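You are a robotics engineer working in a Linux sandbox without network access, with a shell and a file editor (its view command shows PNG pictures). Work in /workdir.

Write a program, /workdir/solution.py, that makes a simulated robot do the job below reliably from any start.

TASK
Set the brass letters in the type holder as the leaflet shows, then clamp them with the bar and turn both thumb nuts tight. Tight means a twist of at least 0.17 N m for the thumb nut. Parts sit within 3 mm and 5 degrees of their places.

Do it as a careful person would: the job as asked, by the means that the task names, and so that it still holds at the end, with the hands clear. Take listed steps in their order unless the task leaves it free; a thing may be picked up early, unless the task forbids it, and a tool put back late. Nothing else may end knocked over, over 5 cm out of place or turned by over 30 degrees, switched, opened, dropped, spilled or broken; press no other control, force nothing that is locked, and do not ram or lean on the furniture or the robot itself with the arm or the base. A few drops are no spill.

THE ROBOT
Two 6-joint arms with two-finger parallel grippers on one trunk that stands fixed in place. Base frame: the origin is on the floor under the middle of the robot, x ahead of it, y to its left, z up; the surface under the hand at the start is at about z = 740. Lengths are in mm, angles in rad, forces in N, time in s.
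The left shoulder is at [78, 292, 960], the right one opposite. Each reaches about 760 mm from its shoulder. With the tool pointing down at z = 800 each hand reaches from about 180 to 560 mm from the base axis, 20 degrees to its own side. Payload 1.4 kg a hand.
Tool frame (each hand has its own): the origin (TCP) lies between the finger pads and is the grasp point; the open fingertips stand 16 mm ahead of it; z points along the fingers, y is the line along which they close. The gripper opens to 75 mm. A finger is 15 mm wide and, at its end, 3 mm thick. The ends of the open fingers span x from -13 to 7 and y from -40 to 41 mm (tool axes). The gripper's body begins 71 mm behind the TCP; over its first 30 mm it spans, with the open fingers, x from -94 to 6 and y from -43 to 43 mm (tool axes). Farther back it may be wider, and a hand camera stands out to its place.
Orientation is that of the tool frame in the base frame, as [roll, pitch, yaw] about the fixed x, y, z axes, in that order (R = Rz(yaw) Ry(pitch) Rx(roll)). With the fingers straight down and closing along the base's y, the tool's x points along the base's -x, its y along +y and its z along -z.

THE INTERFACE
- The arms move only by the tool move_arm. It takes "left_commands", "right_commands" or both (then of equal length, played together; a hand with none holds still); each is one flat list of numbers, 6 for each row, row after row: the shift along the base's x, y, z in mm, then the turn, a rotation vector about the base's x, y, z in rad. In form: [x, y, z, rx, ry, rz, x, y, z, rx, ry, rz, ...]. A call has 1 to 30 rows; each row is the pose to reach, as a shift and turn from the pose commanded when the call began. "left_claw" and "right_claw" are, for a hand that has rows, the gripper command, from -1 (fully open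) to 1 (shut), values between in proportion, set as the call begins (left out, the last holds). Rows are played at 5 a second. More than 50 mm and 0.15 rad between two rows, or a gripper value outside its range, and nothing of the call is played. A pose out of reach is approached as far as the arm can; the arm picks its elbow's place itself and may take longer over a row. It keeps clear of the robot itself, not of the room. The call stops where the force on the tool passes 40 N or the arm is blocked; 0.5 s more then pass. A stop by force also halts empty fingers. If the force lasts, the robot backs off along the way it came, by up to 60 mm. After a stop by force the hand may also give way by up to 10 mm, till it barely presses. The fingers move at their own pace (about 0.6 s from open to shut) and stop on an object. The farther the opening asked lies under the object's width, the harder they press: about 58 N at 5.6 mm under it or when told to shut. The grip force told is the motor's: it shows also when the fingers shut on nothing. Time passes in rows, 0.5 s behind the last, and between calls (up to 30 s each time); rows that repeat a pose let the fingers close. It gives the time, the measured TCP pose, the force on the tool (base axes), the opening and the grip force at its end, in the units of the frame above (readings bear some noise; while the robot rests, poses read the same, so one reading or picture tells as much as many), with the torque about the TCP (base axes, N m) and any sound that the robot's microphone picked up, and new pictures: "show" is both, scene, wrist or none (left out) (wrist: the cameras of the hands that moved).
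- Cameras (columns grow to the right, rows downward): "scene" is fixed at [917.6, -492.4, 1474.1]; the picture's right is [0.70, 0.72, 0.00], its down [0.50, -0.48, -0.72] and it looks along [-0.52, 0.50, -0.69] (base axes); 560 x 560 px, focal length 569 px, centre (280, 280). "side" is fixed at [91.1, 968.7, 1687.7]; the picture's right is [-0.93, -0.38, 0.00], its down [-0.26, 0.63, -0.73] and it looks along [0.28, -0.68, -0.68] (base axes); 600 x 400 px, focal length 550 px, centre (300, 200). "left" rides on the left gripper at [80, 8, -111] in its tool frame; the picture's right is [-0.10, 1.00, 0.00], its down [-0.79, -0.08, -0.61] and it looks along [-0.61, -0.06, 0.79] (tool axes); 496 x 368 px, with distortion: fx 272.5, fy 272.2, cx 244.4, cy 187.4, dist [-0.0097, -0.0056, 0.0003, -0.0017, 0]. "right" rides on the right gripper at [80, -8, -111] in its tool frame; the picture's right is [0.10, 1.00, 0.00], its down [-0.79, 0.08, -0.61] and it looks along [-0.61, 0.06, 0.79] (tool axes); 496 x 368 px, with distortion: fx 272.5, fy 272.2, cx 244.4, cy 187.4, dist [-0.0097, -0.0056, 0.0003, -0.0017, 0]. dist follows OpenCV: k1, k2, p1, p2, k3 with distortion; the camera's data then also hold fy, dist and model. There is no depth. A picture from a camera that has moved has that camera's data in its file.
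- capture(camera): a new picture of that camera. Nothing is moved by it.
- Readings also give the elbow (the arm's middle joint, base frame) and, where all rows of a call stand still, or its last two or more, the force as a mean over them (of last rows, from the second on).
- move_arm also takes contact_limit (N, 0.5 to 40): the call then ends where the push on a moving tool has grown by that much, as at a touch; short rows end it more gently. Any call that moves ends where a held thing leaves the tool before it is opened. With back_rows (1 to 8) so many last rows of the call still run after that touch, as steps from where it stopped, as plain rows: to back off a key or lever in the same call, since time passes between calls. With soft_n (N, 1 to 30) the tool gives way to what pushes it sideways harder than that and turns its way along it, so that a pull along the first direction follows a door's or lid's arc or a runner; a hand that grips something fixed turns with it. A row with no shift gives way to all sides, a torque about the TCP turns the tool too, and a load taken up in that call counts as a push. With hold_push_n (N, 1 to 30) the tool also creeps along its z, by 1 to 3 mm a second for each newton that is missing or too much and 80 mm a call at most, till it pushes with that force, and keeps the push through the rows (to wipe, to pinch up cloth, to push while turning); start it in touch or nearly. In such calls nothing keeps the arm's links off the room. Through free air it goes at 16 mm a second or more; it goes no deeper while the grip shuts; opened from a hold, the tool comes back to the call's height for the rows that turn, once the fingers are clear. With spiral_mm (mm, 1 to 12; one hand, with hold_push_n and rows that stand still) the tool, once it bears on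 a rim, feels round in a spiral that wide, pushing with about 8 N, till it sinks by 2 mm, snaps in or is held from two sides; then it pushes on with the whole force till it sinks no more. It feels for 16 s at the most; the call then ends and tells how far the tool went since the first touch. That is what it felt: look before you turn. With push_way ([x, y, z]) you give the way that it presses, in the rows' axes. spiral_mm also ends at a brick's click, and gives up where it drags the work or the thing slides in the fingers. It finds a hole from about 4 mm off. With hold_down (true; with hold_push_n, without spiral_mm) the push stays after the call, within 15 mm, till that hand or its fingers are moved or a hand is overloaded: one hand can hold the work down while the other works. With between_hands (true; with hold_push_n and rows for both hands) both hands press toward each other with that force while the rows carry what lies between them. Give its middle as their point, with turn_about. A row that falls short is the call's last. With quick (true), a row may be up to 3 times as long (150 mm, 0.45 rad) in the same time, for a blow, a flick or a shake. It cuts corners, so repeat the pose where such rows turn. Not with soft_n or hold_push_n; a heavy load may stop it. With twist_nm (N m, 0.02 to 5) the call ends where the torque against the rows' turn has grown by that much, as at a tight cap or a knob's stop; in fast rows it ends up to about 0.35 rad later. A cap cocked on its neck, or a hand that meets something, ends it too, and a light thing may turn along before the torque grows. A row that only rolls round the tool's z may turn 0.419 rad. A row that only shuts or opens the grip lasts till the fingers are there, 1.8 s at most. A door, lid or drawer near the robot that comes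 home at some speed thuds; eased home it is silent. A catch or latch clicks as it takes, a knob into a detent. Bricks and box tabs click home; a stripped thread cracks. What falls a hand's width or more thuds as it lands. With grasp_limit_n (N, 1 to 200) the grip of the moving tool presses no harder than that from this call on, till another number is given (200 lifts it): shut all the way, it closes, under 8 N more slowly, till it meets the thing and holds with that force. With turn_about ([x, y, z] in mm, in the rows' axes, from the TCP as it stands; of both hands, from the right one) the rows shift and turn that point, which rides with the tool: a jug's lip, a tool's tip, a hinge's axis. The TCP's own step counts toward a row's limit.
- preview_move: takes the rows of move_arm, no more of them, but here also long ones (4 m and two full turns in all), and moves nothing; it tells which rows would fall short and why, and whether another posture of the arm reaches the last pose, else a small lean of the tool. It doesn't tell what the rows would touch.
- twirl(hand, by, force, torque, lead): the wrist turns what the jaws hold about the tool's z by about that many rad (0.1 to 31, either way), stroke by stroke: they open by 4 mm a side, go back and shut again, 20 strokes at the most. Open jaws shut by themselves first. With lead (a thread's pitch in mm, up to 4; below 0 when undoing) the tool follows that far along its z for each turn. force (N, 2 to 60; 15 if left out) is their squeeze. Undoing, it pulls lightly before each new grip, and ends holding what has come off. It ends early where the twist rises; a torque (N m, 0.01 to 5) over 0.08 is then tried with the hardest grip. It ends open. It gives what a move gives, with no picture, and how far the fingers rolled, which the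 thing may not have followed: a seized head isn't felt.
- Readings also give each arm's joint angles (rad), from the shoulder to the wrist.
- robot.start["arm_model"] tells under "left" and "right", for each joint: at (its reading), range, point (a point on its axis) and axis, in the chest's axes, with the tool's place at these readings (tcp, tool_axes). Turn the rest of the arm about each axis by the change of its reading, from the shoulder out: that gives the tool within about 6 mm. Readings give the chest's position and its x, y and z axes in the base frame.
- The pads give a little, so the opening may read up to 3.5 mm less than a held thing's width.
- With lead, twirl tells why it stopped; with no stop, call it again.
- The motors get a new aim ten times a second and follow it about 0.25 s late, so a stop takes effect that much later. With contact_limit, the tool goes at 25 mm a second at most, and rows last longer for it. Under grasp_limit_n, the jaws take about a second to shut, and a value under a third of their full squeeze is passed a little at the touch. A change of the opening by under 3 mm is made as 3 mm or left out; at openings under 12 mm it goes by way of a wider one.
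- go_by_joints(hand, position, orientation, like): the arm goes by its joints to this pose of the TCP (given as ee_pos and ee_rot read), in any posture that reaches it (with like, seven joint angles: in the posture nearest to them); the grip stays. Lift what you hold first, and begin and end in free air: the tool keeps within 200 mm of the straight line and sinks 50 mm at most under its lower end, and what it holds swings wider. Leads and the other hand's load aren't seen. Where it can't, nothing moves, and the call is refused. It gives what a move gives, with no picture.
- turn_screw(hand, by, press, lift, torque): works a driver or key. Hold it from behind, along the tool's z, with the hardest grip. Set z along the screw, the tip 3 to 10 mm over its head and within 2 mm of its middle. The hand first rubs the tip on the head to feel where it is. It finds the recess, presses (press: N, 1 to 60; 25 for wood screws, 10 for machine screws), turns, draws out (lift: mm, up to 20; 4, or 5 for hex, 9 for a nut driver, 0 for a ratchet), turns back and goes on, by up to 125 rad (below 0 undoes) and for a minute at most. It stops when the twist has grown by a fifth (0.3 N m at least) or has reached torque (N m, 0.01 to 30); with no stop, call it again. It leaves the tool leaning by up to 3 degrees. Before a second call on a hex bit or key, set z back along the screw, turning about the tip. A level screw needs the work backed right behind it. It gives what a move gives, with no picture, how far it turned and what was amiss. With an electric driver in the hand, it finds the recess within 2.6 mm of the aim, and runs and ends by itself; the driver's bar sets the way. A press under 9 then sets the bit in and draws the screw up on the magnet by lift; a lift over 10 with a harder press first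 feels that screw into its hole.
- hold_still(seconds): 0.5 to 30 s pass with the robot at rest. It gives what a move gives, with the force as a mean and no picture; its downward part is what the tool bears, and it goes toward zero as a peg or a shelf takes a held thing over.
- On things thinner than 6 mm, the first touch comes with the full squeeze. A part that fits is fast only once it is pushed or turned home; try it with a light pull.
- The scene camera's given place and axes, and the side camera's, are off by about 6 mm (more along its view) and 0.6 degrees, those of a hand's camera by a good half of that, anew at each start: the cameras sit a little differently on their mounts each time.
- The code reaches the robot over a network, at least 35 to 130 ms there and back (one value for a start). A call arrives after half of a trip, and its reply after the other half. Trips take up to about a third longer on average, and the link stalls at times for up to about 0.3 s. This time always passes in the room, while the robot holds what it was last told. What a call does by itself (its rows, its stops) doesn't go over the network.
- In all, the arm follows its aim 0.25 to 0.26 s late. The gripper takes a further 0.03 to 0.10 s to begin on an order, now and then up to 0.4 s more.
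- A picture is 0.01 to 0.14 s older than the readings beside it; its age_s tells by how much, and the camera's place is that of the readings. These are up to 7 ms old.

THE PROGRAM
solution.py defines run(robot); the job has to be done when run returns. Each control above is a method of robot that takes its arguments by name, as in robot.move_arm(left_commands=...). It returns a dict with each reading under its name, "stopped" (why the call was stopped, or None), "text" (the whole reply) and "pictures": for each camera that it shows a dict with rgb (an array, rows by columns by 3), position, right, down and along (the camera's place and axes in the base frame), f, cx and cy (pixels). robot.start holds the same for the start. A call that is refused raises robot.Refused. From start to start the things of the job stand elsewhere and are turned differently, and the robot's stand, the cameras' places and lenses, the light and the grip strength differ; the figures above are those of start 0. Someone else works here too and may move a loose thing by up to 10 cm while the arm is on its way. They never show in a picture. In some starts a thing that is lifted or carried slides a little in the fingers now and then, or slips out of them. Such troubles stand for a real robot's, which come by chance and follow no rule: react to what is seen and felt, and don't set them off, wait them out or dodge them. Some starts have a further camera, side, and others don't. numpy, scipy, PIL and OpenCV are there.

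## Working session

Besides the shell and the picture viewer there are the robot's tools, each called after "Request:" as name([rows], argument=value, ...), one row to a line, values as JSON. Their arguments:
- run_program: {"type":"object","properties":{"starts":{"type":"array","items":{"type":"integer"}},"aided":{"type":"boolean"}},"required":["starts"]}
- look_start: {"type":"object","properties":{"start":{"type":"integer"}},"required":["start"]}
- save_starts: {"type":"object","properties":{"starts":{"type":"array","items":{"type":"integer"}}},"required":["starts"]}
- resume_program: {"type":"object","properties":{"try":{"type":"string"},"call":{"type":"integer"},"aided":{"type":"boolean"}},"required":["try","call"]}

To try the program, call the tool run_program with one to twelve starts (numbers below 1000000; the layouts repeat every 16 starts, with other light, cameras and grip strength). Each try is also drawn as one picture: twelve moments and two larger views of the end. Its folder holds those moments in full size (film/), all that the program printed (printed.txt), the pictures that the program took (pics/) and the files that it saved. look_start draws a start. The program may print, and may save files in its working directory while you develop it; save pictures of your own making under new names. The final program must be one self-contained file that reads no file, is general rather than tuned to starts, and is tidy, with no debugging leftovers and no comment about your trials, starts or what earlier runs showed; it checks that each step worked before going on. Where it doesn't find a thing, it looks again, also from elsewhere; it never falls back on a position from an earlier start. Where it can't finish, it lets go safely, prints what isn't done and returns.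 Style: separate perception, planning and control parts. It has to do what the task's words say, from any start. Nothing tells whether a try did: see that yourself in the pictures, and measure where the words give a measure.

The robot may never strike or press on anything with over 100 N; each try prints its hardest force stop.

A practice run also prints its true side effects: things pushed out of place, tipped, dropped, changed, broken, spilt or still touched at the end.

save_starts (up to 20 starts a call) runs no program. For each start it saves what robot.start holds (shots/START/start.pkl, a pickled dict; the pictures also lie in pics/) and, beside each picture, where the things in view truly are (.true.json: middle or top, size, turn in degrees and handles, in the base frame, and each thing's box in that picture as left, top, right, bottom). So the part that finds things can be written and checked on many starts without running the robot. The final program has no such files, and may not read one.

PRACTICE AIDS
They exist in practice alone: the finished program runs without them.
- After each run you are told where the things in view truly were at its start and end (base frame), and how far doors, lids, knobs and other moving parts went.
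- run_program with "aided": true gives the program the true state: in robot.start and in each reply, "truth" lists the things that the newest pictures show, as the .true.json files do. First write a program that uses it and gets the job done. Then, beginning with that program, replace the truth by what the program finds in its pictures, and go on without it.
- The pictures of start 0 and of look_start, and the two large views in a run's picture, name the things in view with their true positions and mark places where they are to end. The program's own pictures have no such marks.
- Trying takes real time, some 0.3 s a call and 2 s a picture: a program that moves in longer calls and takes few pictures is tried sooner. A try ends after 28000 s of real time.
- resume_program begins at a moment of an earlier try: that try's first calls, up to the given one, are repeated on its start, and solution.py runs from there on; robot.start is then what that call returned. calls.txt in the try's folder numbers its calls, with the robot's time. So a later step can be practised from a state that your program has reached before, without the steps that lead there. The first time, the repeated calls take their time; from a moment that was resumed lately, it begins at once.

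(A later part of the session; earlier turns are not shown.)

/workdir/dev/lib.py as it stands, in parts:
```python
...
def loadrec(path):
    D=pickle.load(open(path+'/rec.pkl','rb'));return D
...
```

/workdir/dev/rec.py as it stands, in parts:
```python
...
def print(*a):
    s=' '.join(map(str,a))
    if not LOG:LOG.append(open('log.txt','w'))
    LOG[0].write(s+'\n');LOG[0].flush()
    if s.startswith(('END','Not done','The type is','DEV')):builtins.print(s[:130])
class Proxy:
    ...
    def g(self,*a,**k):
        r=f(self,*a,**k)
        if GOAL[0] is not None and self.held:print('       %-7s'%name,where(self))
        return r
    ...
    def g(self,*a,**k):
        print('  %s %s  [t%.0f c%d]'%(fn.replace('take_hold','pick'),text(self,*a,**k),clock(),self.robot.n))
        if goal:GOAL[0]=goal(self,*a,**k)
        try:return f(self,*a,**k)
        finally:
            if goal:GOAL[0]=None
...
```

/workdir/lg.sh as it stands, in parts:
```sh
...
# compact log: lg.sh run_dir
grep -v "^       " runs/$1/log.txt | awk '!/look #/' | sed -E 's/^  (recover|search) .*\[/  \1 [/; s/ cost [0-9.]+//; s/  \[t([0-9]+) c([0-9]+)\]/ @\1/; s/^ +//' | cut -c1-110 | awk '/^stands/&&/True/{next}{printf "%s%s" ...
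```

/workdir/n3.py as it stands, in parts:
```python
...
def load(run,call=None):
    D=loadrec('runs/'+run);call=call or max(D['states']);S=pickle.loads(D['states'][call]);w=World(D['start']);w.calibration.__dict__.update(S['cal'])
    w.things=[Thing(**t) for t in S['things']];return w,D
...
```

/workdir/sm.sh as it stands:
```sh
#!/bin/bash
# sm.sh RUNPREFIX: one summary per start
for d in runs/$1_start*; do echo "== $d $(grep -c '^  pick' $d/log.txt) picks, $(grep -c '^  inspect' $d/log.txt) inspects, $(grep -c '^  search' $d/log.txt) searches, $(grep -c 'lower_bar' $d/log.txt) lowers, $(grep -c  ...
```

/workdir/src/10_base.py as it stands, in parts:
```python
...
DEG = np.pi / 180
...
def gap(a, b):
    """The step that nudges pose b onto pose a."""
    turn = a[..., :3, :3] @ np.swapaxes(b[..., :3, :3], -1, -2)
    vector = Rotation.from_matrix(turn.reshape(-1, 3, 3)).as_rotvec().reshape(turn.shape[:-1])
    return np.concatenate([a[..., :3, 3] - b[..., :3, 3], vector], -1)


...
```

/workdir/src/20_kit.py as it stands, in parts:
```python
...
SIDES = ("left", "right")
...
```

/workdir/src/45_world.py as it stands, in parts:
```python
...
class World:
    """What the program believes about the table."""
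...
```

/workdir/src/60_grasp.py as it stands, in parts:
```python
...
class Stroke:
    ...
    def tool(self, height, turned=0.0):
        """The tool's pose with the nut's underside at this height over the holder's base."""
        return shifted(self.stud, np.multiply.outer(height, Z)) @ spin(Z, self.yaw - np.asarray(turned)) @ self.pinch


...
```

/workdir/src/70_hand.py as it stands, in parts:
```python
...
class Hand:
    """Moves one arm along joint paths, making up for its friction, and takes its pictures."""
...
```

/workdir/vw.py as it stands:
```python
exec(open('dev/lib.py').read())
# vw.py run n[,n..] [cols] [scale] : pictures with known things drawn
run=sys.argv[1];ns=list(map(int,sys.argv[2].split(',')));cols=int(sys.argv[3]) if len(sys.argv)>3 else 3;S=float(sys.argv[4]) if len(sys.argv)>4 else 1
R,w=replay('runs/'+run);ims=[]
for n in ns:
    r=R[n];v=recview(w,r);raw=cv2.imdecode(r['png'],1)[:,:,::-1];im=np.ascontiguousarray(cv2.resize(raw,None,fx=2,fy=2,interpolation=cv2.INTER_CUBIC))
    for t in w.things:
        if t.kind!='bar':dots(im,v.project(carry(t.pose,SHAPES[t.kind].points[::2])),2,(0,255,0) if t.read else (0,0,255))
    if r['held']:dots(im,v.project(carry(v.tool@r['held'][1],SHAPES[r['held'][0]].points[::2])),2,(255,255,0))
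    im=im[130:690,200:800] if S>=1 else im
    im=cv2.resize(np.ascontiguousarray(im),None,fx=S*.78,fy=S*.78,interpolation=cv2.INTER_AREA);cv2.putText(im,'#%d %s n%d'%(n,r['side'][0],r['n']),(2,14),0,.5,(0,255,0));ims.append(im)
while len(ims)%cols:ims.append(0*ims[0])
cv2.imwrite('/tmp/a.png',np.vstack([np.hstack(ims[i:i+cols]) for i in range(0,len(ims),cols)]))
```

```bash
cd /workdir; cp -r src /tmp/src_028; ./sm.sh 028; grep -h "pull_tight" runs/028_start*/log.txt | awk '{print $2}' | tr '\n' ' '
```

```text
== runs/028_start10 33 picks, 13 inspects, 0 searches, 0 lowers, 4 touches, 0 make_room; END t2077 call 1103 mishaps 7 ro
      3 Trying again: the right hand did not get hold of the I.
      3 Trying again: the A is not as it was.
      1 Trying again: the I is not as it was.
== runs/028_start11 21 picks, 4 inspects, 0 searches, 0 lowers, 4 touches, 0 make_room; END t1655 call 834 mishaps 0 row
== runs/028_start12 25 picks, 12 inspects, 20 searches, 0 lowers, 7 touches, 0 make_room; END t1919 call 991 mishaps 3 row
      2 Trying again: the left arm finds no way there.
      1 Trying again: the left hand did not get hold of the O.
== runs/028_start13 30 picks, 23 inspects, 1 searches, 0 lowers, 8 touches, 4 make_room; END t2087 call 1050 mishaps 3 ro
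      1 Trying again: the left arm stopped: stopped in row 10 (left hand): the held thing left the tool; the commanded
      1 Trying again: the left arm stopped: out of reach.
      1 Trying again: the R is not as it was.
      1      STOPPED stopped in row 10 (left hand): the held thing left the tool; the commanded pose is now the measur
== runs/028_start14 32 picks, 29 inspects, 0 searches, 0 lowers, 4 touches, 2 make_room; END t2324 call 1168 mishaps 3 ro
      1 Trying again: the left hand did not get hold of the T.
      1 Trying again: the left hand did not get hold of the L.
      1 Trying again: the E is not as it was.
== runs/028_start15 29 picks, 23 inspects, 0 searches, 2 lowers, 8 touches, 0 make_room; END t2318 call 1220 mishaps 1 ro
      1 Trying again: the L is not as it was.
== runs/028_start20 30 picks, 11 inspects, 0 searches, 4 lowers, 13 touches, 0 make_room; END t3134 call 1582 mishaps 13 r
      3 Trying again: the right hand did not get hold of the bar.
      2 Trying again: the right arm finds no way to its rest.
      2 Trying again: the nut is not between the fingers.
      1 Trying again: the right arm stopped: stopped in row 27 (right hand): the held thing left the tool; the command
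      1 Trying again: the right arm stopped: out of reach.
      1 Trying again: the left hand did not get hold of the I.
      1 Trying again: the left arm stopped: stopped in row 6 (left hand): the held thing left the tool; the commanded 
      1 Trying again: the left arm stopped: stopped in row 19 (left hand): the held thing left the tool; the commanded
== runs/028_start25 24 picks, 11 inspects, 5 searches, 0 lowers, 4 touches, 0 make_room; END t1851 call 949 mishaps 5 row
      1 Trying again: the right arm stopped: stopped in row 7 (right hand): the held thing left the tool; the commande
      1 Trying again: the right arm stopped: stopped in row 17 (right hand): the held thing left the tool; the command
      1 Trying again: the left arm stopped: stopped in row 9 (left hand): the held thing left the tool; the commanded 
      1 Trying again: the I is not as it was.
      1 Trying again: the A is not as it was.
      1      STOPPED stopped in row 9 (left hand): the held thing left the tool; the commanded pose is now the measure
      1      STOPPED stopped in row 7 (right hand): the held thing left the tool; the commanded pose is now the measur
      1      STOPPED stopped in row 17 (right hand): the held thing left the tool; the commanded pose is now the measu
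0.09 0.32 0.07 0.26 0.35 0.27 0.31 0.38 0.28 0.04 0.29 0.30 0.30 0.36 0.39 0.29 0.07 0.28 0.28 0.06 0.05 0.29 0.27 0.30 0.27 0.05 0.26 0.38 0.30 0.04 0.26 0.29 
```

View /workdir/runs/028_start20/film.png

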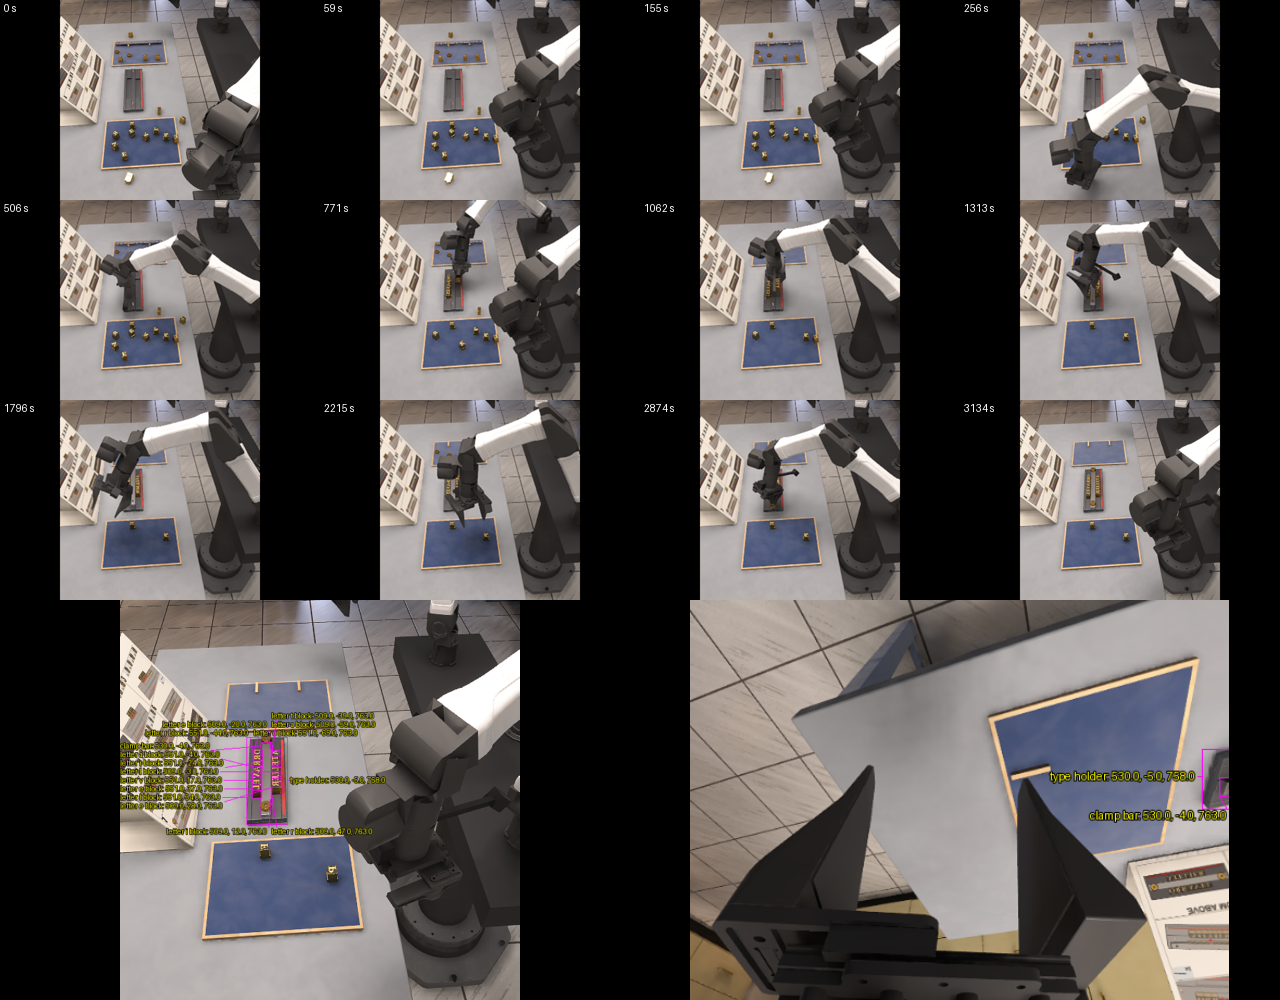

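```bash
cd /workdir && awk '/pick bar|seek_bar/{f=1} f' runs/028_start20/log.txt | grep -v "^     turn\|^       go\|preview" | sed -E 's/^  (recover) F[^ ]* P[^ ]*/  \1/' | cut -c1-135 | head -150
```

```text
  pick bar(506,-372,760) right w21 cost 2.1 last  [t1243 c660]
     look #128 r t1249 n48 jump [0.3 0.3 0.4]
  lay_bar   [t1258 c669]
     look #129 r t1264 n108 jump [-1.4  1.  -0.3] held [-1.7  0.2  1.  -0.2 -0.  -0.2] f0.49 o0.85
     look #130 r t1272 n76 jump [0.5 0.1 0.5] held [ 0.3 -0.3  0.5  0.1  0.8  0.2] f0.27 o0.86
     look #131 r t1288 n169 jump [-0.7  0.3 -1.2]
     look #132 r t1294 n80 jump [ 0.7 -0.3  0.4]
     look #133 l t1307 n121 jump [-0.1 -1.  -0.4]
     look #134 l t1313 n132 jump [ 0.1 -0.3 -0.5]
     bar end #134 None 0.92 0.42 0.72
     bar end #134 None 1.13 0.51 0.71
     locate_bar False [-0.6 -0.  40.5 -0.5 -0.  39.6] [538.2  -7.  784. ]
  seek_bar   [t1313 c696]
     look #135 l t1318 n173 jump [ 0.   0.9 -0.5]
     look #136 l t1325 n157 jump [ 0.1  0.3 -1.4]
     look #137 l t1334 n0 jump [0. 0. 0.]
     look #138 r t1351 n127 jump [-0.6  0.9  0.2]
     look #139 l t1370 n225 jump [-0.5 -0.5 -0.5]
     look #140 l t1380 n52 jump [-0.6  0.5 -1.1]
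     look #141 r t1398 n259 jump [ 0.5  1.3 -0.1]
     look #142 r t1406 n175 jump [-0.6  0.9 -1.3]
     look #143 r t1411 n85 jump [0.2 0.9 0.5]
     look #144 l t1423 n0 jump [ 0. -0.  0.]
     look #145 l t1427 n74 jump [0.2 0.1 0.4]
     bar end #145 [ 537.2 -122.3  775.3] 1.22 0.57 0.92
     bar end #145 [539.8 101.5 775. ] 1.00 0.45 0.78
     locate_bar True [-0.8 -2.8 37.   0.5 -2.8 37. ] [538.5  -9.8 781. ]
  lower_bar_end 0  [t1427 c739]
  pick bar(539,-10,781) right w21 cost 0.4 last  [t1427 c739]
     look #146 r t1438 n150 jump [-0.3  0.5 -0.4]
Trying again: the right hand did not get hold of the bar.
  recover nut(560,-266,753) nut(628,-301,753) lump?(516,167,753) bar(539,-10,781)  [t1452 c751]
     look #147 r t1455 n154 jump [-0.4 -0.3 -0.1]
     look #148 r t1458 n79 jump [ 0.2  1.9 -0. ]
Trying again: the right arm finds no way to its rest.
  recover nut(560,-266,753) nut(628,-301,753) lump?(516,167,753) bar(539,-10,781)  [t1458 c813]
     look #149 r t1464 n82 jump [ 0.6 -0.4 -0. ]
Trying again: the right arm finds no way to its rest.
  recover nut!(561,-266,753) nut(628,-301,753) lump?(516,167,753) bar(539,-10,781)  [t1464 c871]
     look #150 r t1471 n79 jump [-0.1  0.   0.1]
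Trying again: the right arm stopped: out of reach.
  recover nut!(561,-266,753) nut(628,-301,753) lump?(516,167,753) bar(539,-10,781)  [t1475 c904]
     look #151 r t1529 n82 jump [0.4 1.9 1.9]
     look #152 r t1532 n61 jump [-0.4  0.5 -0.4]
     look #153 r t1536 n108 jump [ 0.1 -0.4  0.2]
     look #154 l t1550 n129 jump [-0.3 -0.7 -0.5]
     look #155 l t1555 n136 jump [-1.3  0.5 -2.4]
     bar end #155 [ 537.6 -121.9  774.7] 1.11 0.46 0.77
     bar end #155 None 0.99 0.47 0.85
     locate_bar False [-0.8 -2.8 37.   0.5 -2.8 37. ] [538.5  -9.8 781. ]
  seek_bar   [t1555 c932]
     look #156 l t1560 n147 jump [-0.1  0.4 -0. ]
     look #157 l t1568 n0 jump [ 0.  0. -0.]
     look #158 l t1576 n0 jump [-0.  0. -0.]
     look #159 r t1593 n134 jump [-0.4 -0.   0.2]
     look #160 r t1601 n148 jump [-0.2 -0.1 -0.3]
     look #161 l t1619 n224 jump [-0.3 -0.3 -0.6]
     look #162 r t1636 n261 jump [ 0.   1.1 -0.6]
     look #163 l t1653 n207 jump [-0.2 -1.4 -0.4]
     look #164 r t1670 n155 jump [-0.9  0.6  0.3]
     look #165 l t1685 n171 jump [-0.7 -0.7  0.4]
     look #166 r t1700 n176 jump [-0.4 -0.2  0.8]
     look #167 r t1707 n168 jump [-0.  -1.   0.2]
     look #168 l t1724 n160 jump [-0.7  0.3  1.1]
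     look #169 l t1731 n252 jump [-0.3  0.1  0.5]
     look #170 r t1745 n87 jump [-1.  -0.5 -0. ]
     look #171 l t1759 n143 jump [-0.3  0.3  0.5]
     look #172 r t1775 n43 jump [ 0.1 -0.1  0.7]
     look #173 l t1791 n100 jump [-0.  -0.8  0.4]
     look #174 r t1807 n100 jump [-0.9 -1.4  0.5]
     look #175 r t1814 n120 jump [-0.  -1.1  0.3]
     look #176 l t1829 n76 jump [-0.5  0.7  0.5]
     look #177 l t1836 n114 jump [-0.   0.8  0.3]
     look #178 r t1851 n52 jump [-0.7 -0.5  0.2]
     look #179 l t1866 n115 jump [-0.7  0.6 -0.1]
     look #180 r t1882 n0 jump [0. 0. 0.]
     look #181 l t1898 n56 jump [ 0.3 -0.2  0.5]
  seek_bar   [t1898 c1050]
     look #182 r t1914 n149 jump [-0.2  0.1  0.4]
     look #183 r t1921 n155 jump [-0.3  0.   0.6]
     look #184 r t1929 n162 jump [ 0.5 -0.6  0.8]
     look #185 r t1937 n231 jump [ 0.   0.8 -0.5]
     look #186 r t1946 n114 jump [0.2 0.4 0.5]
     look #187 r t1954 n230 jump [0.3 1.1 0. ]
     look #188 r t1962 n143 jump [ 0.2  0.2 -0.3]
     look #189 r t1972 n80 jump [-0.5 -1.1  0.8]
     look #190 r t1980 n111 jump [ 0.3 -0.8  0.7]
     look #191 r t1995 n52 jump [0.4 0.6 0.7]
     look #192 r t2005 n0 jump [0. 0. 0.]
     look #193 r t2015 n126 jump [-0.4  1.  -0.7]
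     look #194 r t2024 n50 jump [-0.4 -1.4 -0. ]
     look #195 r t2034 n0 jump [0. 0. 0.]
     look #196 r t2042 n143 jump [-0.1 -0.5 -0.6]
     look #197 l t2060 n235 jump [-0.1 -0.3 -0.6]
     look #198 l t2068 n225 jump [ 0.2 -0.2 -0.1]
     look #199 l t2076 n170 jump [ 0.2  0.  -0.5]
     look #200 l t2085 n171 jump [-0.2  0.5  0.8]
     look #201 l t2092 n248 jump [-0.2 -0.2  0.4]
     look #202 l t2101 n144 jump [-1.1 -0.5 -2. ]
     look #203 l t2107 n151 jump [-0.   0.3 -1.2]
     look #204 r t2119 n159 jump [-0.8  1.2 -1. ]
     look #205 r t2126 n80 jump [-0.1 -0.1  0.6]
     bar end #205 [ 537.4 -122.   775. ] 1.30 0.67 0.90
     bar end #205 [539.5 102.3 775.5] 1.09 0.54 0.85
     locate_bar True [-0.6 -2.5 37.   0.2 -2.5 37. ] [538.5  -9.5 781. ]
  lower_bar_end 0  [t2126 c1130]
  pick bar(538,-9,781) right w21 cost 0.4 last  [t2126 c1130]
     look #206 r t2131 n148 jump [-0.4 -0.4 -0.7]
Trying again: the right hand did not get hold of the bar.
  recover nut!(559,-266,753) nut(628,-301,753) lump?(565,-372,761) bar(538,-9,781)  [t2144 c1140]
     look #207 r t2148 n155 jump [ 0.1 -0.4  0.3]
     look #208 r t2150 n93 jump [-0.4 -0.9 -1.1]
     look #209 r t2155 n73 jump [0.2 0.1 0.3]
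     look #210 l t2169 n150 jump [-0.7 -0.3 -1.8]
     look #211 l t2174 n138 jump [ 0.  -0.7 -0.1]
     bar end #211 [ 537.1 -121.8  775.4] 1.08 0.47 0.90
     bar end #211 [539.4 102.2 775.6] 1.11 0.53 0.82
     locate_bar True [-1.  -2.3 37.   0.2 -2.3 37. ] [538.2  -9.3 781. ]
  lower_bar_end 0  [t2174 c1158]
  pick bar(538,-9,781) right w21 cost 0.4 last  [t2174 c1158]
     look #212 r t2186 n133 jump [-0.3  0.3 -0.9]
Trying again: the right hand did not get hold of the bar.
  recover nut!(559,-266,753) nut(628,-301,753) lump?(565,-372,761) bar(538,-9,781)  [t2194 c1168]
     look #213 r t2198 n146 jump [-0.4  0.4  0.1]
     look #214 r t2200 n111 jump [ 0.2 -0.  -0.1]
     look #215 r t2205 n94 jump [0.3 0.  0.2]
     look #216 l t2218 n150 jump [-0.7 -0.1 -1.7]
     look #217 l t2224 n141 jump [-0.1 -0.1 -0.3]
     bar end #217 [ 537.4 -121.7  775.2] 1.23 0.56 0.93
     bar end #217 [539.5 101.9 775.5] 1.10 0.53 0.86
     locate_bar True [-0.7 -2.2 37.   0.3 -2.2 37. ] [538.5  -9.2 781. ]
  lower_bar_end 0  [t2224 c1186]
  pick bar(538,-9,781) right w21 cost 0.4 last  [t2224 c1186]
     look #218 r t2236 n165 jump [-0.5 -0.2 -0.7]
     sank False [ 4.2 -1.   2. ]
     sank False [-0.3  1.1  2.2]
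     sank False [-0.6 -5.7  1.2]
     sank True [-2.   3.8 -0.3]
     look #219 r t2274 n137 jump [-0.  -0.8 -0.1]
     look #220 r t2280 n113 jump [0.5 0.2 1.1]
     look #221 l t2291 n80 jump [ 0.  -0.5  0.3]
     look #222 l t2295 n59 jump [-0.2  1.4 -0. ]
     bar end #222 [ 538.2 -119.6  757.4] 1.06 0.62 0.79
     bar end #222 [539.7 104.6 756.4] 1.02 0.48 0.75
     locate_bar True [ 0.1 -0.1 19.   0.5 -0.1 19. ] [538.9  -7.1 763. ]
  pick nut!(559,-266,753) right w24 cost 1.5 last  [t2295 c1222]
     look #223 r t2307 n77 jump [-0.   0.2  0.2]
  start_nut right 180  [t2320 c1234]
     look #224 r t2324 n108 jump [-0.3  1.1 -0.3] held [ 0.3  0.   0.1 -0.  -0.   0. ] fnan o0.37
     look #225 r t2326 n83 jump [-0.   0.1 -0.2] held [ 0.2 -0.   0.1 -0.  -0.   0. ] fnan o0.50
```

```bash
cd /workdir && awk '/look #148/{f=1} /look #151/{f=0} f' runs/028_start20/log.txt | grep preview | cut -c1-190 | sed -E 's/[0-9]+(, [0-9]+)*/N/g' | sort | uniq -c | sort -rn | head -5; awk '/look #148/{f=1} /look #151/{f=0} f' runs/028_start20/log.txt | grep preview | sed -n '1p;2p;40p' | cut -c1-200; python - <<'E'
from dev.lib import *
R=loadrec('runs/028_start20')['rec']
for n in (146,147,148,149,150,151):print(n,(R[n]['q']/DEG).round(1),R[n]['tool'][:3,3].round(),R[n]['opening'])
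E
sed -n '748,758p' runs/028_start20/calls.txt | cut -c1-200; python vw.py 028_start20 133,134,146,147,148,155 3 0.7
```

```text
     69      preview: right hand would fall short: row N (row N: joint N at its en ... (row N: joint N at its end (N is at the shoulder); short by N.N mm and N.N rad; another 
     20      preview: right hand would fall short: row N (row N: joint N at its ... (row N: joint N at its end (N is at the shoulder); short by N.N mm and N.N rad; another 
     14      preview: right hand would fall short: row N (row N: joint N  ... (row N: joint N at its end (N is at the shoulder); short by N.N mm and N.N rad; another 
     12      preview: right hand would fall short: row N (row N: jo ... (row N: joint N at its end (N is at the shoulder); short by N.N mm and N.N rad; another 
     10      preview: right hand would fall short: row N (row N: joint N at  ... (row N: joint N at its end (N is at the shoulder); short by N.N mm and N.N rad; another 
     preview: right hand would fall short: row 1, 2, 4 (row 1: joint 4 at  ... (row 1: joint 4 at its end (1 is at the shoulder); short by 7.0 mm and 0.035 rad; another 
     preview: right hand would fall short: row 1, 2, 4, 5, 6 (row 1: joint ... (row 1: joint 4 at its end (1 is at the shoulder); short by 6.0 mm and 0.035 rad; another 
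     preview: right hand would fall short: row 1, 2 (row 1: joint 4 at its ... (row 1: joint 4 at its end (1 is at the shoulder); short by 7.0 mm and 0.052 rad; another 
146 [ 14.   57.   52.   70.8  -5.7 103.7] [ 543. -121.  844.] 28.6
147 [ 14.1  59.8  43.2  78.3  -5.6 104.3] [ 543. -120.  858.] 31.0
148 [  6.   77.2  24.5  85.8 -15.4  79.5] [ 549. -163.  805.] 74.8
149 [  6.   76.9  24.4  85.6 -15.4  79.4] [ 551. -163.  808.] 74.8
150 [  6.   76.6  24.9  85.3 -15.4  79.5] [ 551. -162.  809.] 74.8
151 [  6.9  76.8  22.2  86.7 -13.8  74.7] [ 550. -160.  817.] 74.8
748 1445.9 s move_arm
749 1447.9 s move_arm
750 1449.9 s move_arm
751 1451.9 s move_arm
752 1453.1 s move_arm
753 1455.1 s move_arm
754 1455.2 s capture
755 1455.4 s preview_move
756 1458.0 s move_arm
757 1458.1 s capture
758 1458.2 s preview_move
```

View /tmp/a.png

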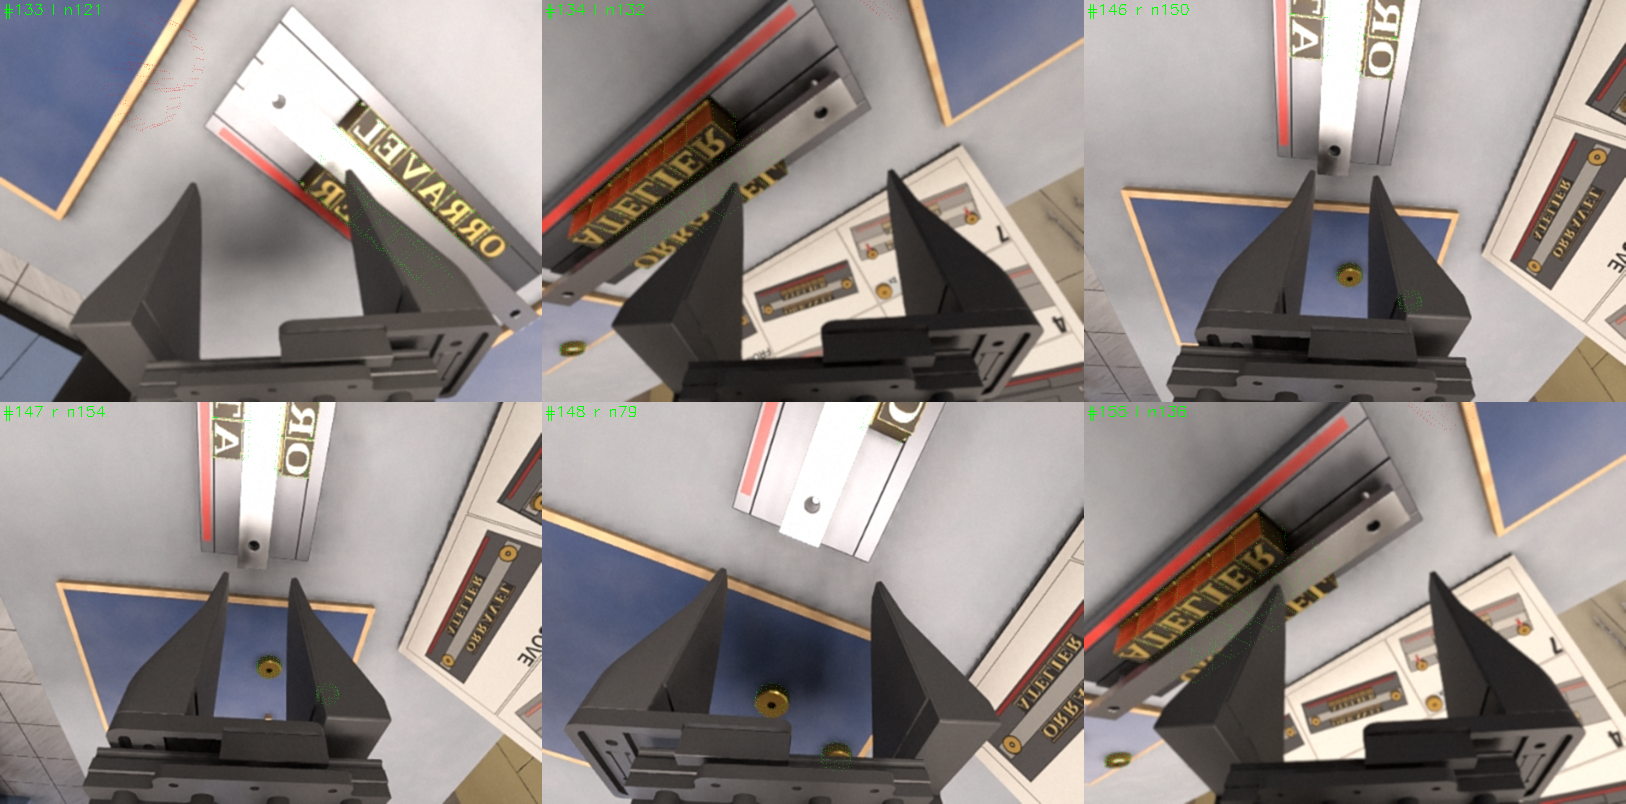

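```bash
cd /workdir && cat > q4.py <<'E'
from dev.lib import *
run=sys.argv[1];lo,hi=int(sys.argv[2]),int(sys.argv[3])
D=loadrec('runs/'+run);w=World(D['start']);SAG=Hand.SAG
for c in sorted(D['states']):
    if lo<=c<=hi:
        S=pickle.loads(D['states'][c]);s=''
        for side in SIDES:
            h=S['hands'][side];ch=w.chains[side];g=gap(ch.tool(h['q']+SAG),h['aim'])
            s+=' | %s off %s %s st %s'%(side[0],g[:3].round(0),(g[3:]/DEG).round(0),h['stickiness'].round(1)) if side in S['job']['out'] else ''
        print(c,s)
E
python q4.py 028_start20 540 1240; python - <<'E'
import pickle
st=pickle.load(open('shots/4/start.pkl','rb'));print(st['arm_model']['right']['range'])
E
```

```text
556  | l off [ 1. -1. -0.] [-0. -0. -0.] st [1.2 1.2 1.3 1.4 1.2 1.2]
573  | l off [-0.  1. -0.] [-0. -0.  0.] st [1.3 1.1 1.4 1.4 1.2 1.2]
600  | l off [-2.  2. -1.] [ 0.  0. -0.] st [1.3 1.1 1.4 1.5 1.1 1.3]
617  | l off [ 4. -2.  2.] [-0. -0.  0.] st [1.3 1.2 1.4 1.5 1.2 1.3]
643  | l off [ 0. -1.  1.] [-0. -0. -0.] st [1.3 1.2 1.3 1.5 1.2 1.3]
646  | l off [-2. -0. -1.] [-0.  0. -0.] st [1.3 1.2 1.4 1.5 1.2 1.3]
681  | r off [3. 1. 2.] [ 0. -1.  0.] st [1.5 1.2 1.4 1.5 1.1 1.5]
696  | l off [-1. -0. -4.] [ 0.  1. -0.] st [1.3 1.2 1.4 1.5 1.2 1.3]
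725  | r off [-1. -1.  2.] [-0.  0.  0.] st [1.5 1.1 1.4 1.5 1.2 1.4]
754  | r off [2. 0. 7.] [-0.  1. -0.] st [1.5 1.  1.4 1.4 1.2 1.5]
815  | r off [-3. -2. -9.] [-1.  3.  0.] st [1.5 0.9 1.4 1.4 1.3 1.4]
873  | r off [-3. -2. -8.] [-1.  3.  0.] st [1.5 0.9 1.4 1.4 1.3 1.4]
917  | r off [ 0.  0. -0.] [-0. -0. -0.] st [1.5 0.9 1.4 1.4 1.3 1.4]
932  | l off [-3.  0. -9.] [ 0.  1. -0.] st [1.5 1.2 1.5 1.5 1.2 1.3]
1050  | l off [-1. -0. -2.] [0. 0. 0.] st [1.5 1.3 1.5 1.2 1.3 1.2]
1116  | l off [-0. -0. -2.] [ 0. -0. -0.] st [1.5 1.3 1.5 1.2 1.3 1.3]
1143  | r off [ 1. -0. -0.] [-0.  0. -0.] st [1.4 0.9 1.2 1.4 1.3 1.5]
1171  | r off [0. 1. 1.] [-0.  1.  0.] st [1.3 1.1 1.1 1.2 1.3 1.4]
1208  | r off [-1.  1.  3.] [-0.  1.  0.] st [1.3 1.1 1.1 1.3 1.2 1.5]
1222  | l off [ 2. -1.  0.] [ 0. -0. -0.] st [1.4 1.2 1.4 1.2 1.3 1.3]
[[-2.58309, 3.01942], [-1.53589, 2.05949], [0.0, 0.0], [0.03491, 3.05433], [-1.53589, 1.53589], [0.03491, 3.10669], [-2.05949, 2.05949]]
```

```bash
cd /workdir && for s in 10 12 13 14 20 25; do echo == $s; grep -v "^       \|preview\|stands\|STOPPED" runs/028_start$s/log.txt | awk '/^  (pick|put|seat|start_nut|lay_bar)/{p=$0; l=""} /look #/{l=$2" "$5} /^Trying/{print p" | "l" | "substr($0,14,70)}' | sed -E 's/cost [0-9.]+//; s/ +/ /g' | cut -c1-170; done; python - <<'E'
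from dev.lib import *
import os
for d in sorted(glob.glob('runs/02[68]_start*')):
    D=loadrec(d);S=pickle.loads(D['states'][max(D['states'])]);print(d[5:],*[S['hands'][s]['stickiness'].round(1) for s in SIDES])
E
```

```text
== 10
 pick A(248,187,755) left w21 [t304 c176] | #45 n69 | the A is not as it was.
 pick A(248,186,755) left w21 [t323 c183] | #47 n68 | the A is not as it was.
 pick A(248,186,755) left w21 [t584 c323] | #71 n85 | the A is not as it was.
 pick I!(403,-96,766) right w18 last [t934 c525] | #109 n162 | the right hand did not get hold of the I.
 pick I!(403,-96,766) right w18 last [t953 c537] | #111 n179 | the right hand did not get hold of the I.
 pick I!(403,-96,766) right w18 last [t967 c548] | #113 n177 | the right hand did not get hold of the I.
 pick I!(403,-96,766) left w18 last [t981 c559] | #115 n168 | the I is not as it was.
== 12
 pick O!(218,347,755) left w18 [t183 c107] | #34 n0 | the left hand did not get hold of the O.
 pick E!(187,251,755) left w18 [t947 c514] | | the left arm finds no way there.
 pick E!(187,251,755) left w18 [t958 c523] | | the left arm finds no way there.
== 13
 pick lump?(183,257,753) left w38 last [t359 c186] | #48 n56 | the left arm stopped: out of reach.
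 put [255. -16.2 742.7] tilt 15 [t938 c490] | | the left arm stopped: stopped in row 10 (left hand): the held thing l
 pick R!(405,-523,755) right w20 [t1310 c698] | #137 n18 | the R is not as it was.
== 14
 pick E!(490,36,758 t18) left w18 last [t725 c387] | #86 n176 | the E is not as it was.
 pick L?(501,36,764 t90) left w31 [t764 c405] | #91 n209 | the left hand did not get hold of the L.
 pick T?(503,35,766 t90) left w31 [t807 c427] | #96 n205 | the left hand did not get hold of the T.
== 20
 pick V?(553,434,750 t96) left w22 [t230 c128] | #38 n33 | the left arm stopped: stopped in row 6 (left hand): the held thing le
 pick I(426,132,755) left w18 last [t918 c480] | #94 n102 | the left hand did not get hold of the I.
 pick I(426,132,755) left w18 last [t931 c490] | #96 n113 | the I is not as it was.
 pick bar(539,-10,781) right w21 last [t1427 c739] | #146 n150 | the right hand did not get hold of the bar.
 pick bar(539,-10,781) right w21 last [t1427 c739] | #148 n79 | the right arm finds no way to its rest.
 pick bar(539,-10,781) right w21 last [t1427 c739] | #149 n82 | the right arm finds no way to its rest.
 pick bar(539,-10,781) right w21 last [t1427 c739] | #150 n79 | the right arm stopped: out of reach.
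 pick bar(538,-9,781) right w21 last [t2126 c1130] | #206 n148 | the right hand did not get hold of the bar.
 pick bar(538,-9,781) right w21 last [t2174 c1158] | #212 n133 | the right hand did not get hold of the bar.
 start_nut right 60 [t2614 c1345] | #237 n122 | the left arm stopped: stopped in row 19 (left hand): the held thing l
 start_nut right 60 [t2614 c1345] | #241 n154 | the right arm stopped: stopped in row 27 (right hand): the held thing
 start_nut right 60 [t2614 c1345] | #243 n124 | the nut is not between the fingers.
 start_nut right 60 [t2614 c1345] | #245 n120 | the nut is not between the fingers.
== 25
 pick A(300,145,763) right w18 last [t302 c177] | #46 n70 | the right arm stopped: stopped in row 7 (right hand): the held thing 
 pick A!(422,216,763) left w18 last [t564 c319] | #69 n32 | the A is not as it was.
 put [355. 160. 748.] tilt 0 [t815 c447] | | the left arm stopped: stopped in row 9 (left hand): the held thing le
 pick I(409,162,755 t90) left w18 [t879 c483] | #99 n49 | the I is not as it was.
 start_nut right 180 [t1188 c656] | | the right arm stopped: stopped in row 17 (right hand): the held thing
026_start1 [1.3 1.2 1.2 1.  1.1 1.2] [1.5 1.2 1.2 1.2 1.1 1.4]
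026_start4 [1.4 1.1 1.3 1.5 1.2 1.3] [1.5 1.1 1.  1.2 1.1 1.4]
026_start5 [1.1 1.1 1.4 1.3 1.  1.2] [1.3 1.5 1.2 1.4 1.3 1.3]
026_start6 [1.3 1.1 1.  1.4 1.2 1.2] [1.3 1.2 1.3 1.3 1.1 1.5]
026_start8 [1.1 0.9 1.1 1.4 1.1 1.3] [1.4 1.1 1.4 1.4 0.8 1.5]
026_start9 [1.3 1.1 1.2 1.3 0.9 0.9] [1.3 1.2 1.4 1.4 1.1 1.2]
028_start10 [1.2 1.1 1.2 1.4 1.  1.3] [1.5 1.2 1.3 1.1 1.  1.4]
028_start11 [1.3 1.1 1.4 0.8 1.2 1.4] [1.  1.3 1.2 1.1 1.2 1.5]
028_start12 [1.5 1.1 1.4 1.4 1.1 1.5] [1.4 1.2 1.2 0.9 0.9 1.4]
028_start13 [1.5 1.1 1.5 1.3 1.3 1.4] [1.4 1.2 1.1 1.3 1.  1.4]
028_start14 [1.5 1.1 1.3 1.3 1.  1.5] [1.5 1.2 1.4 1.4 1.  1.4]
028_start15 [1.3 1.  0.6 0.8 1.3 1.4] [1.3 1.1 1.3 0.8 1.1 1.5]
028_start20 [1.4 0.9 0.9 1.1 1.1 1.5] [1.5 1.3 1.2 1.3 1.1 1.4]
028_start25 [1.4 1.2 1.3 1.5 1.1 1.2] [1.1 1.2 1.4 1.4 1.1 1.5]
```

```bash
cd /workdir && awk '/seat I/&&!d{f=1;d=1} f{print; n++} n>42{exit}' runs/028_start10/log.txt | sed -E 's/^  (recover) .*\[/  \1 [/' | cut -c1-135; echo; grep -n -B22 "pick E!(490,36" runs/028_start14/log.txt | cut -c1-135
```

```text
  seat I  [t891 c495]
     look #100 r t894 n92 jump [ 1.2 -0.8 -0.3] held [ 0.  -0.   1.1  0.   1.3  0. ] f0.98 o0.64
       go      [ 3.2 10.8 16.3] [ -0.  -10.    0.1] F[ 1.3  0.7 -1.1]
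     look #101 r t896 n59 jump [-1.   0.7  0.2] held [-0.1 -0.   0.8 -0.   0.8  0. ] f0.97 o0.73
       go      [2.9 9.9 5.5] [ 0.3 -9.8  0.3] F[ 0.1  1.2 -0.9]
       go      [-3.7  9.2  3.7] [-0.1 -1.5  0. ] F[-1.  -0.2  0.5]
       go      [-5.2 -1.5  4. ] [-0.5  0.8  0.1] F[-1.3  2.9 -0.5]
       press   [-6.  -0.7  3.5] [-0.4  0.9  0. ] F[0.8 3.2 2.7]
     look #102 r t911 n165 jump [ 1.2  0.2 -0. ]
     stands I False 0.50 [2.6 1.9] 3.1
     look #103 r t913 n179 jump [ 0.3 -0.1 -0.6]
     stands I False 0.59 [ 2.2 -5.1] 0.3
  proofread E!(397,137,763) F(441,111,763) R!(481,168,763) P!(311,177,763) bar(388,-479,759) nut!(352,-366,753) nut!(293,-378,753) I!(4
     look #104 r t916 n180 jump [ 0.2  0.7 -0.8]
     stands O False nan [0. 0.] 0.0
     look #105 r t916 n172 jump [-0.  -0.  -0.1]
     stands O False nan [0. 0.] 0.0
     look #106 r t920 n187 jump [ 0.4  0.2 -1.3]
     stands O True 0.98 [-0.2  0.9] 0.3
     stands R True 0.99 [0.6 1.4] 0.3
     stands R True 0.98 [0.7 1.1] 0.1
     stands A True 0.96 [0.6 0.4] -0.1
     stands V True 0.98 [ 0.2 -0.1] -0.2
     stands E True 0.98 [ 0.6 -0.5] 0.3
     stands L True 0.99 [ 0.6 -0.7] 0.2
     stands A True 0.98 [-0.6  1.3] 0.1
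     stands T True 0.99 [-0.7  0.7] -0.1
     stands E True 0.97 [-0.6  0.7] -0.0
     stands L True 0.99 [-0.5  0.6] -0.1
  inspect nut?(417,-91,768 t90)  [t920 c518]
     look #107 r t925 n130 jump [ 0.5 -0.1  0.6]
  inspect nut?(417,-91,768 t90)  [t925 c521]
     look #108 r t934 n157 jump [ 1.5 -0.7  0.7]
  pick I!(403,-96,766) right w18 cost 1.6 last  [t934 c525]
     look #109 r t942 n162 jump [ 0.4  0.6 -0.1]
Trying again: the right hand did not get hold of the I.
  recover [t950 c534]
     look #110 r t953 n167 jump [-0.6  0.8 -0.1]
  pick I!(403,-96,766) right w18 cost 1.4 last  [t953 c537]
     look #111 r t957 n179 jump [ 0.1 -0.1  0.2]
Trying again: the right hand did not get hold of the I.
  recover [t964 c545]
     look #112 r t967 n178 jump [ 0.  -0.5 -0. ]

110-       go      [0.4 8.5 1.2] [ 0.3 -2.3 -0.1] F[-0.7 -0.2 -0.6]
111-       go      [ 3.4 -3.3  5.9] [-0.5 -0.5 -0. ] F[-1.2  2.9 -0.8]
112-       press   [ 6.2 -2.6  5.6] [-0.4 -1.1 -0.1] F[-1.6  2.1  1.7]
113-     look #79 l t690 n235 jump [ 0.2  1.3 -1. ]
114-     stands E False 0.30 [-3.8 -1. ] 0.2
115-     look #80 l t692 n168 jump [-0.1  1.5 -1.2]
116-     stands E False 0.29 [-0.   0.9] 0.1
117-  proofread L!(398,259,763) I!(448,305,763) F!(489,216,763) R!(534,206,763) A!(508,381,763) E!(595,237,763) L!(596,192,763) P!(358,
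118-     look #81 l t696 n185 jump [-0.6  0.7 -1.7]
119-     stands O False 0.01 [4.8 3.7] -1.2
120-     look #82 r t696 n137 jump [-1.1 -0.4  0.5]
121-     stands O False nan [0. 0.] 0.0
122-     look #83 r t709 n128 jump [ 0.7 -0.6 -0.2]
123-     stands O True 0.99 [ 1.2 -0.3] 0.1
124-     stands R True 0.98 [0.7 1.1] 0.2
125-     stands R True 0.99 [0.7 0.8] 0.1
126-     stands A True 0.97 [0.7 0.1] -0.1
127-     stands V True 0.99 [ 0.8 -0.4] -1.0
128-  inspect I?(502,36,762 t90)  [t709 c380]
129-     look #84 r t718 n157 jump [ 0.2 -0.   0.8]
130-  inspect I?(502,36,762 t90)  [t718 c384]
131-     look #85 r t725 n90 jump [0.8 0.3 1.8]
132:  pick E!(490,36,758 t18) left w18 cost 1.9 last  [t725 c387]
```

```bash
cd /workdir && sed -n 103,112p runs/028_start14/log.txt | cut -c1-135; python vw.py 028_start10 101,102,106,109 4 0.75; cp /tmp/a.png /tmp/b.png; python vw.py 028_start14 78,79,80,85 4 0.75; python -c "
import cv2,numpy as np;cv2.imwrite('/tmp/a.png',np.vstack([cv2.imread('/tmp/b.png'),cv2.imread('/tmp/a.png')]))"
```

```text
  pick E!(279,258,755) left w18 cost 1.4 last  [t649 c347]
     look #76 l t659 n81 jump [ 0.2  0.2 -0.6]
  seat E  [t666 c355]
     look #77 l t672 n187 jump [ 0.2  0.8 -1.2] held [ 0.8 -0.2  1.1 -0.  -0.7 -0. ] f0.94 o0.65
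       go      [ 2.   9.9 16.9] [ 0.3 -9.8 -0.1] F[-0.6 -0.5 -1.1]
     look #78 l t674 n162 jump [-0.6 -0.9 -0.2] held [ 0.9  0.  -0.1  0.   1.  -0. ] f0.99 o0.79
       go      [2.4 9.8 6.1] [ 0.3 -9.7  0.1] F[-0.1  0.4 -0.1]
       go      [0.4 8.5 1.2] [ 0.3 -2.3 -0.1] F[-0.7 -0.2 -0.6]
       go      [ 3.4 -3.3  5.9] [-0.5 -0.5 -0. ] F[-1.2  2.9 -0.8]
       press   [ 6.2 -2.6  5.6] [-0.4 -1.1 -0.1] F[-1.6  2.1  1.7]
```

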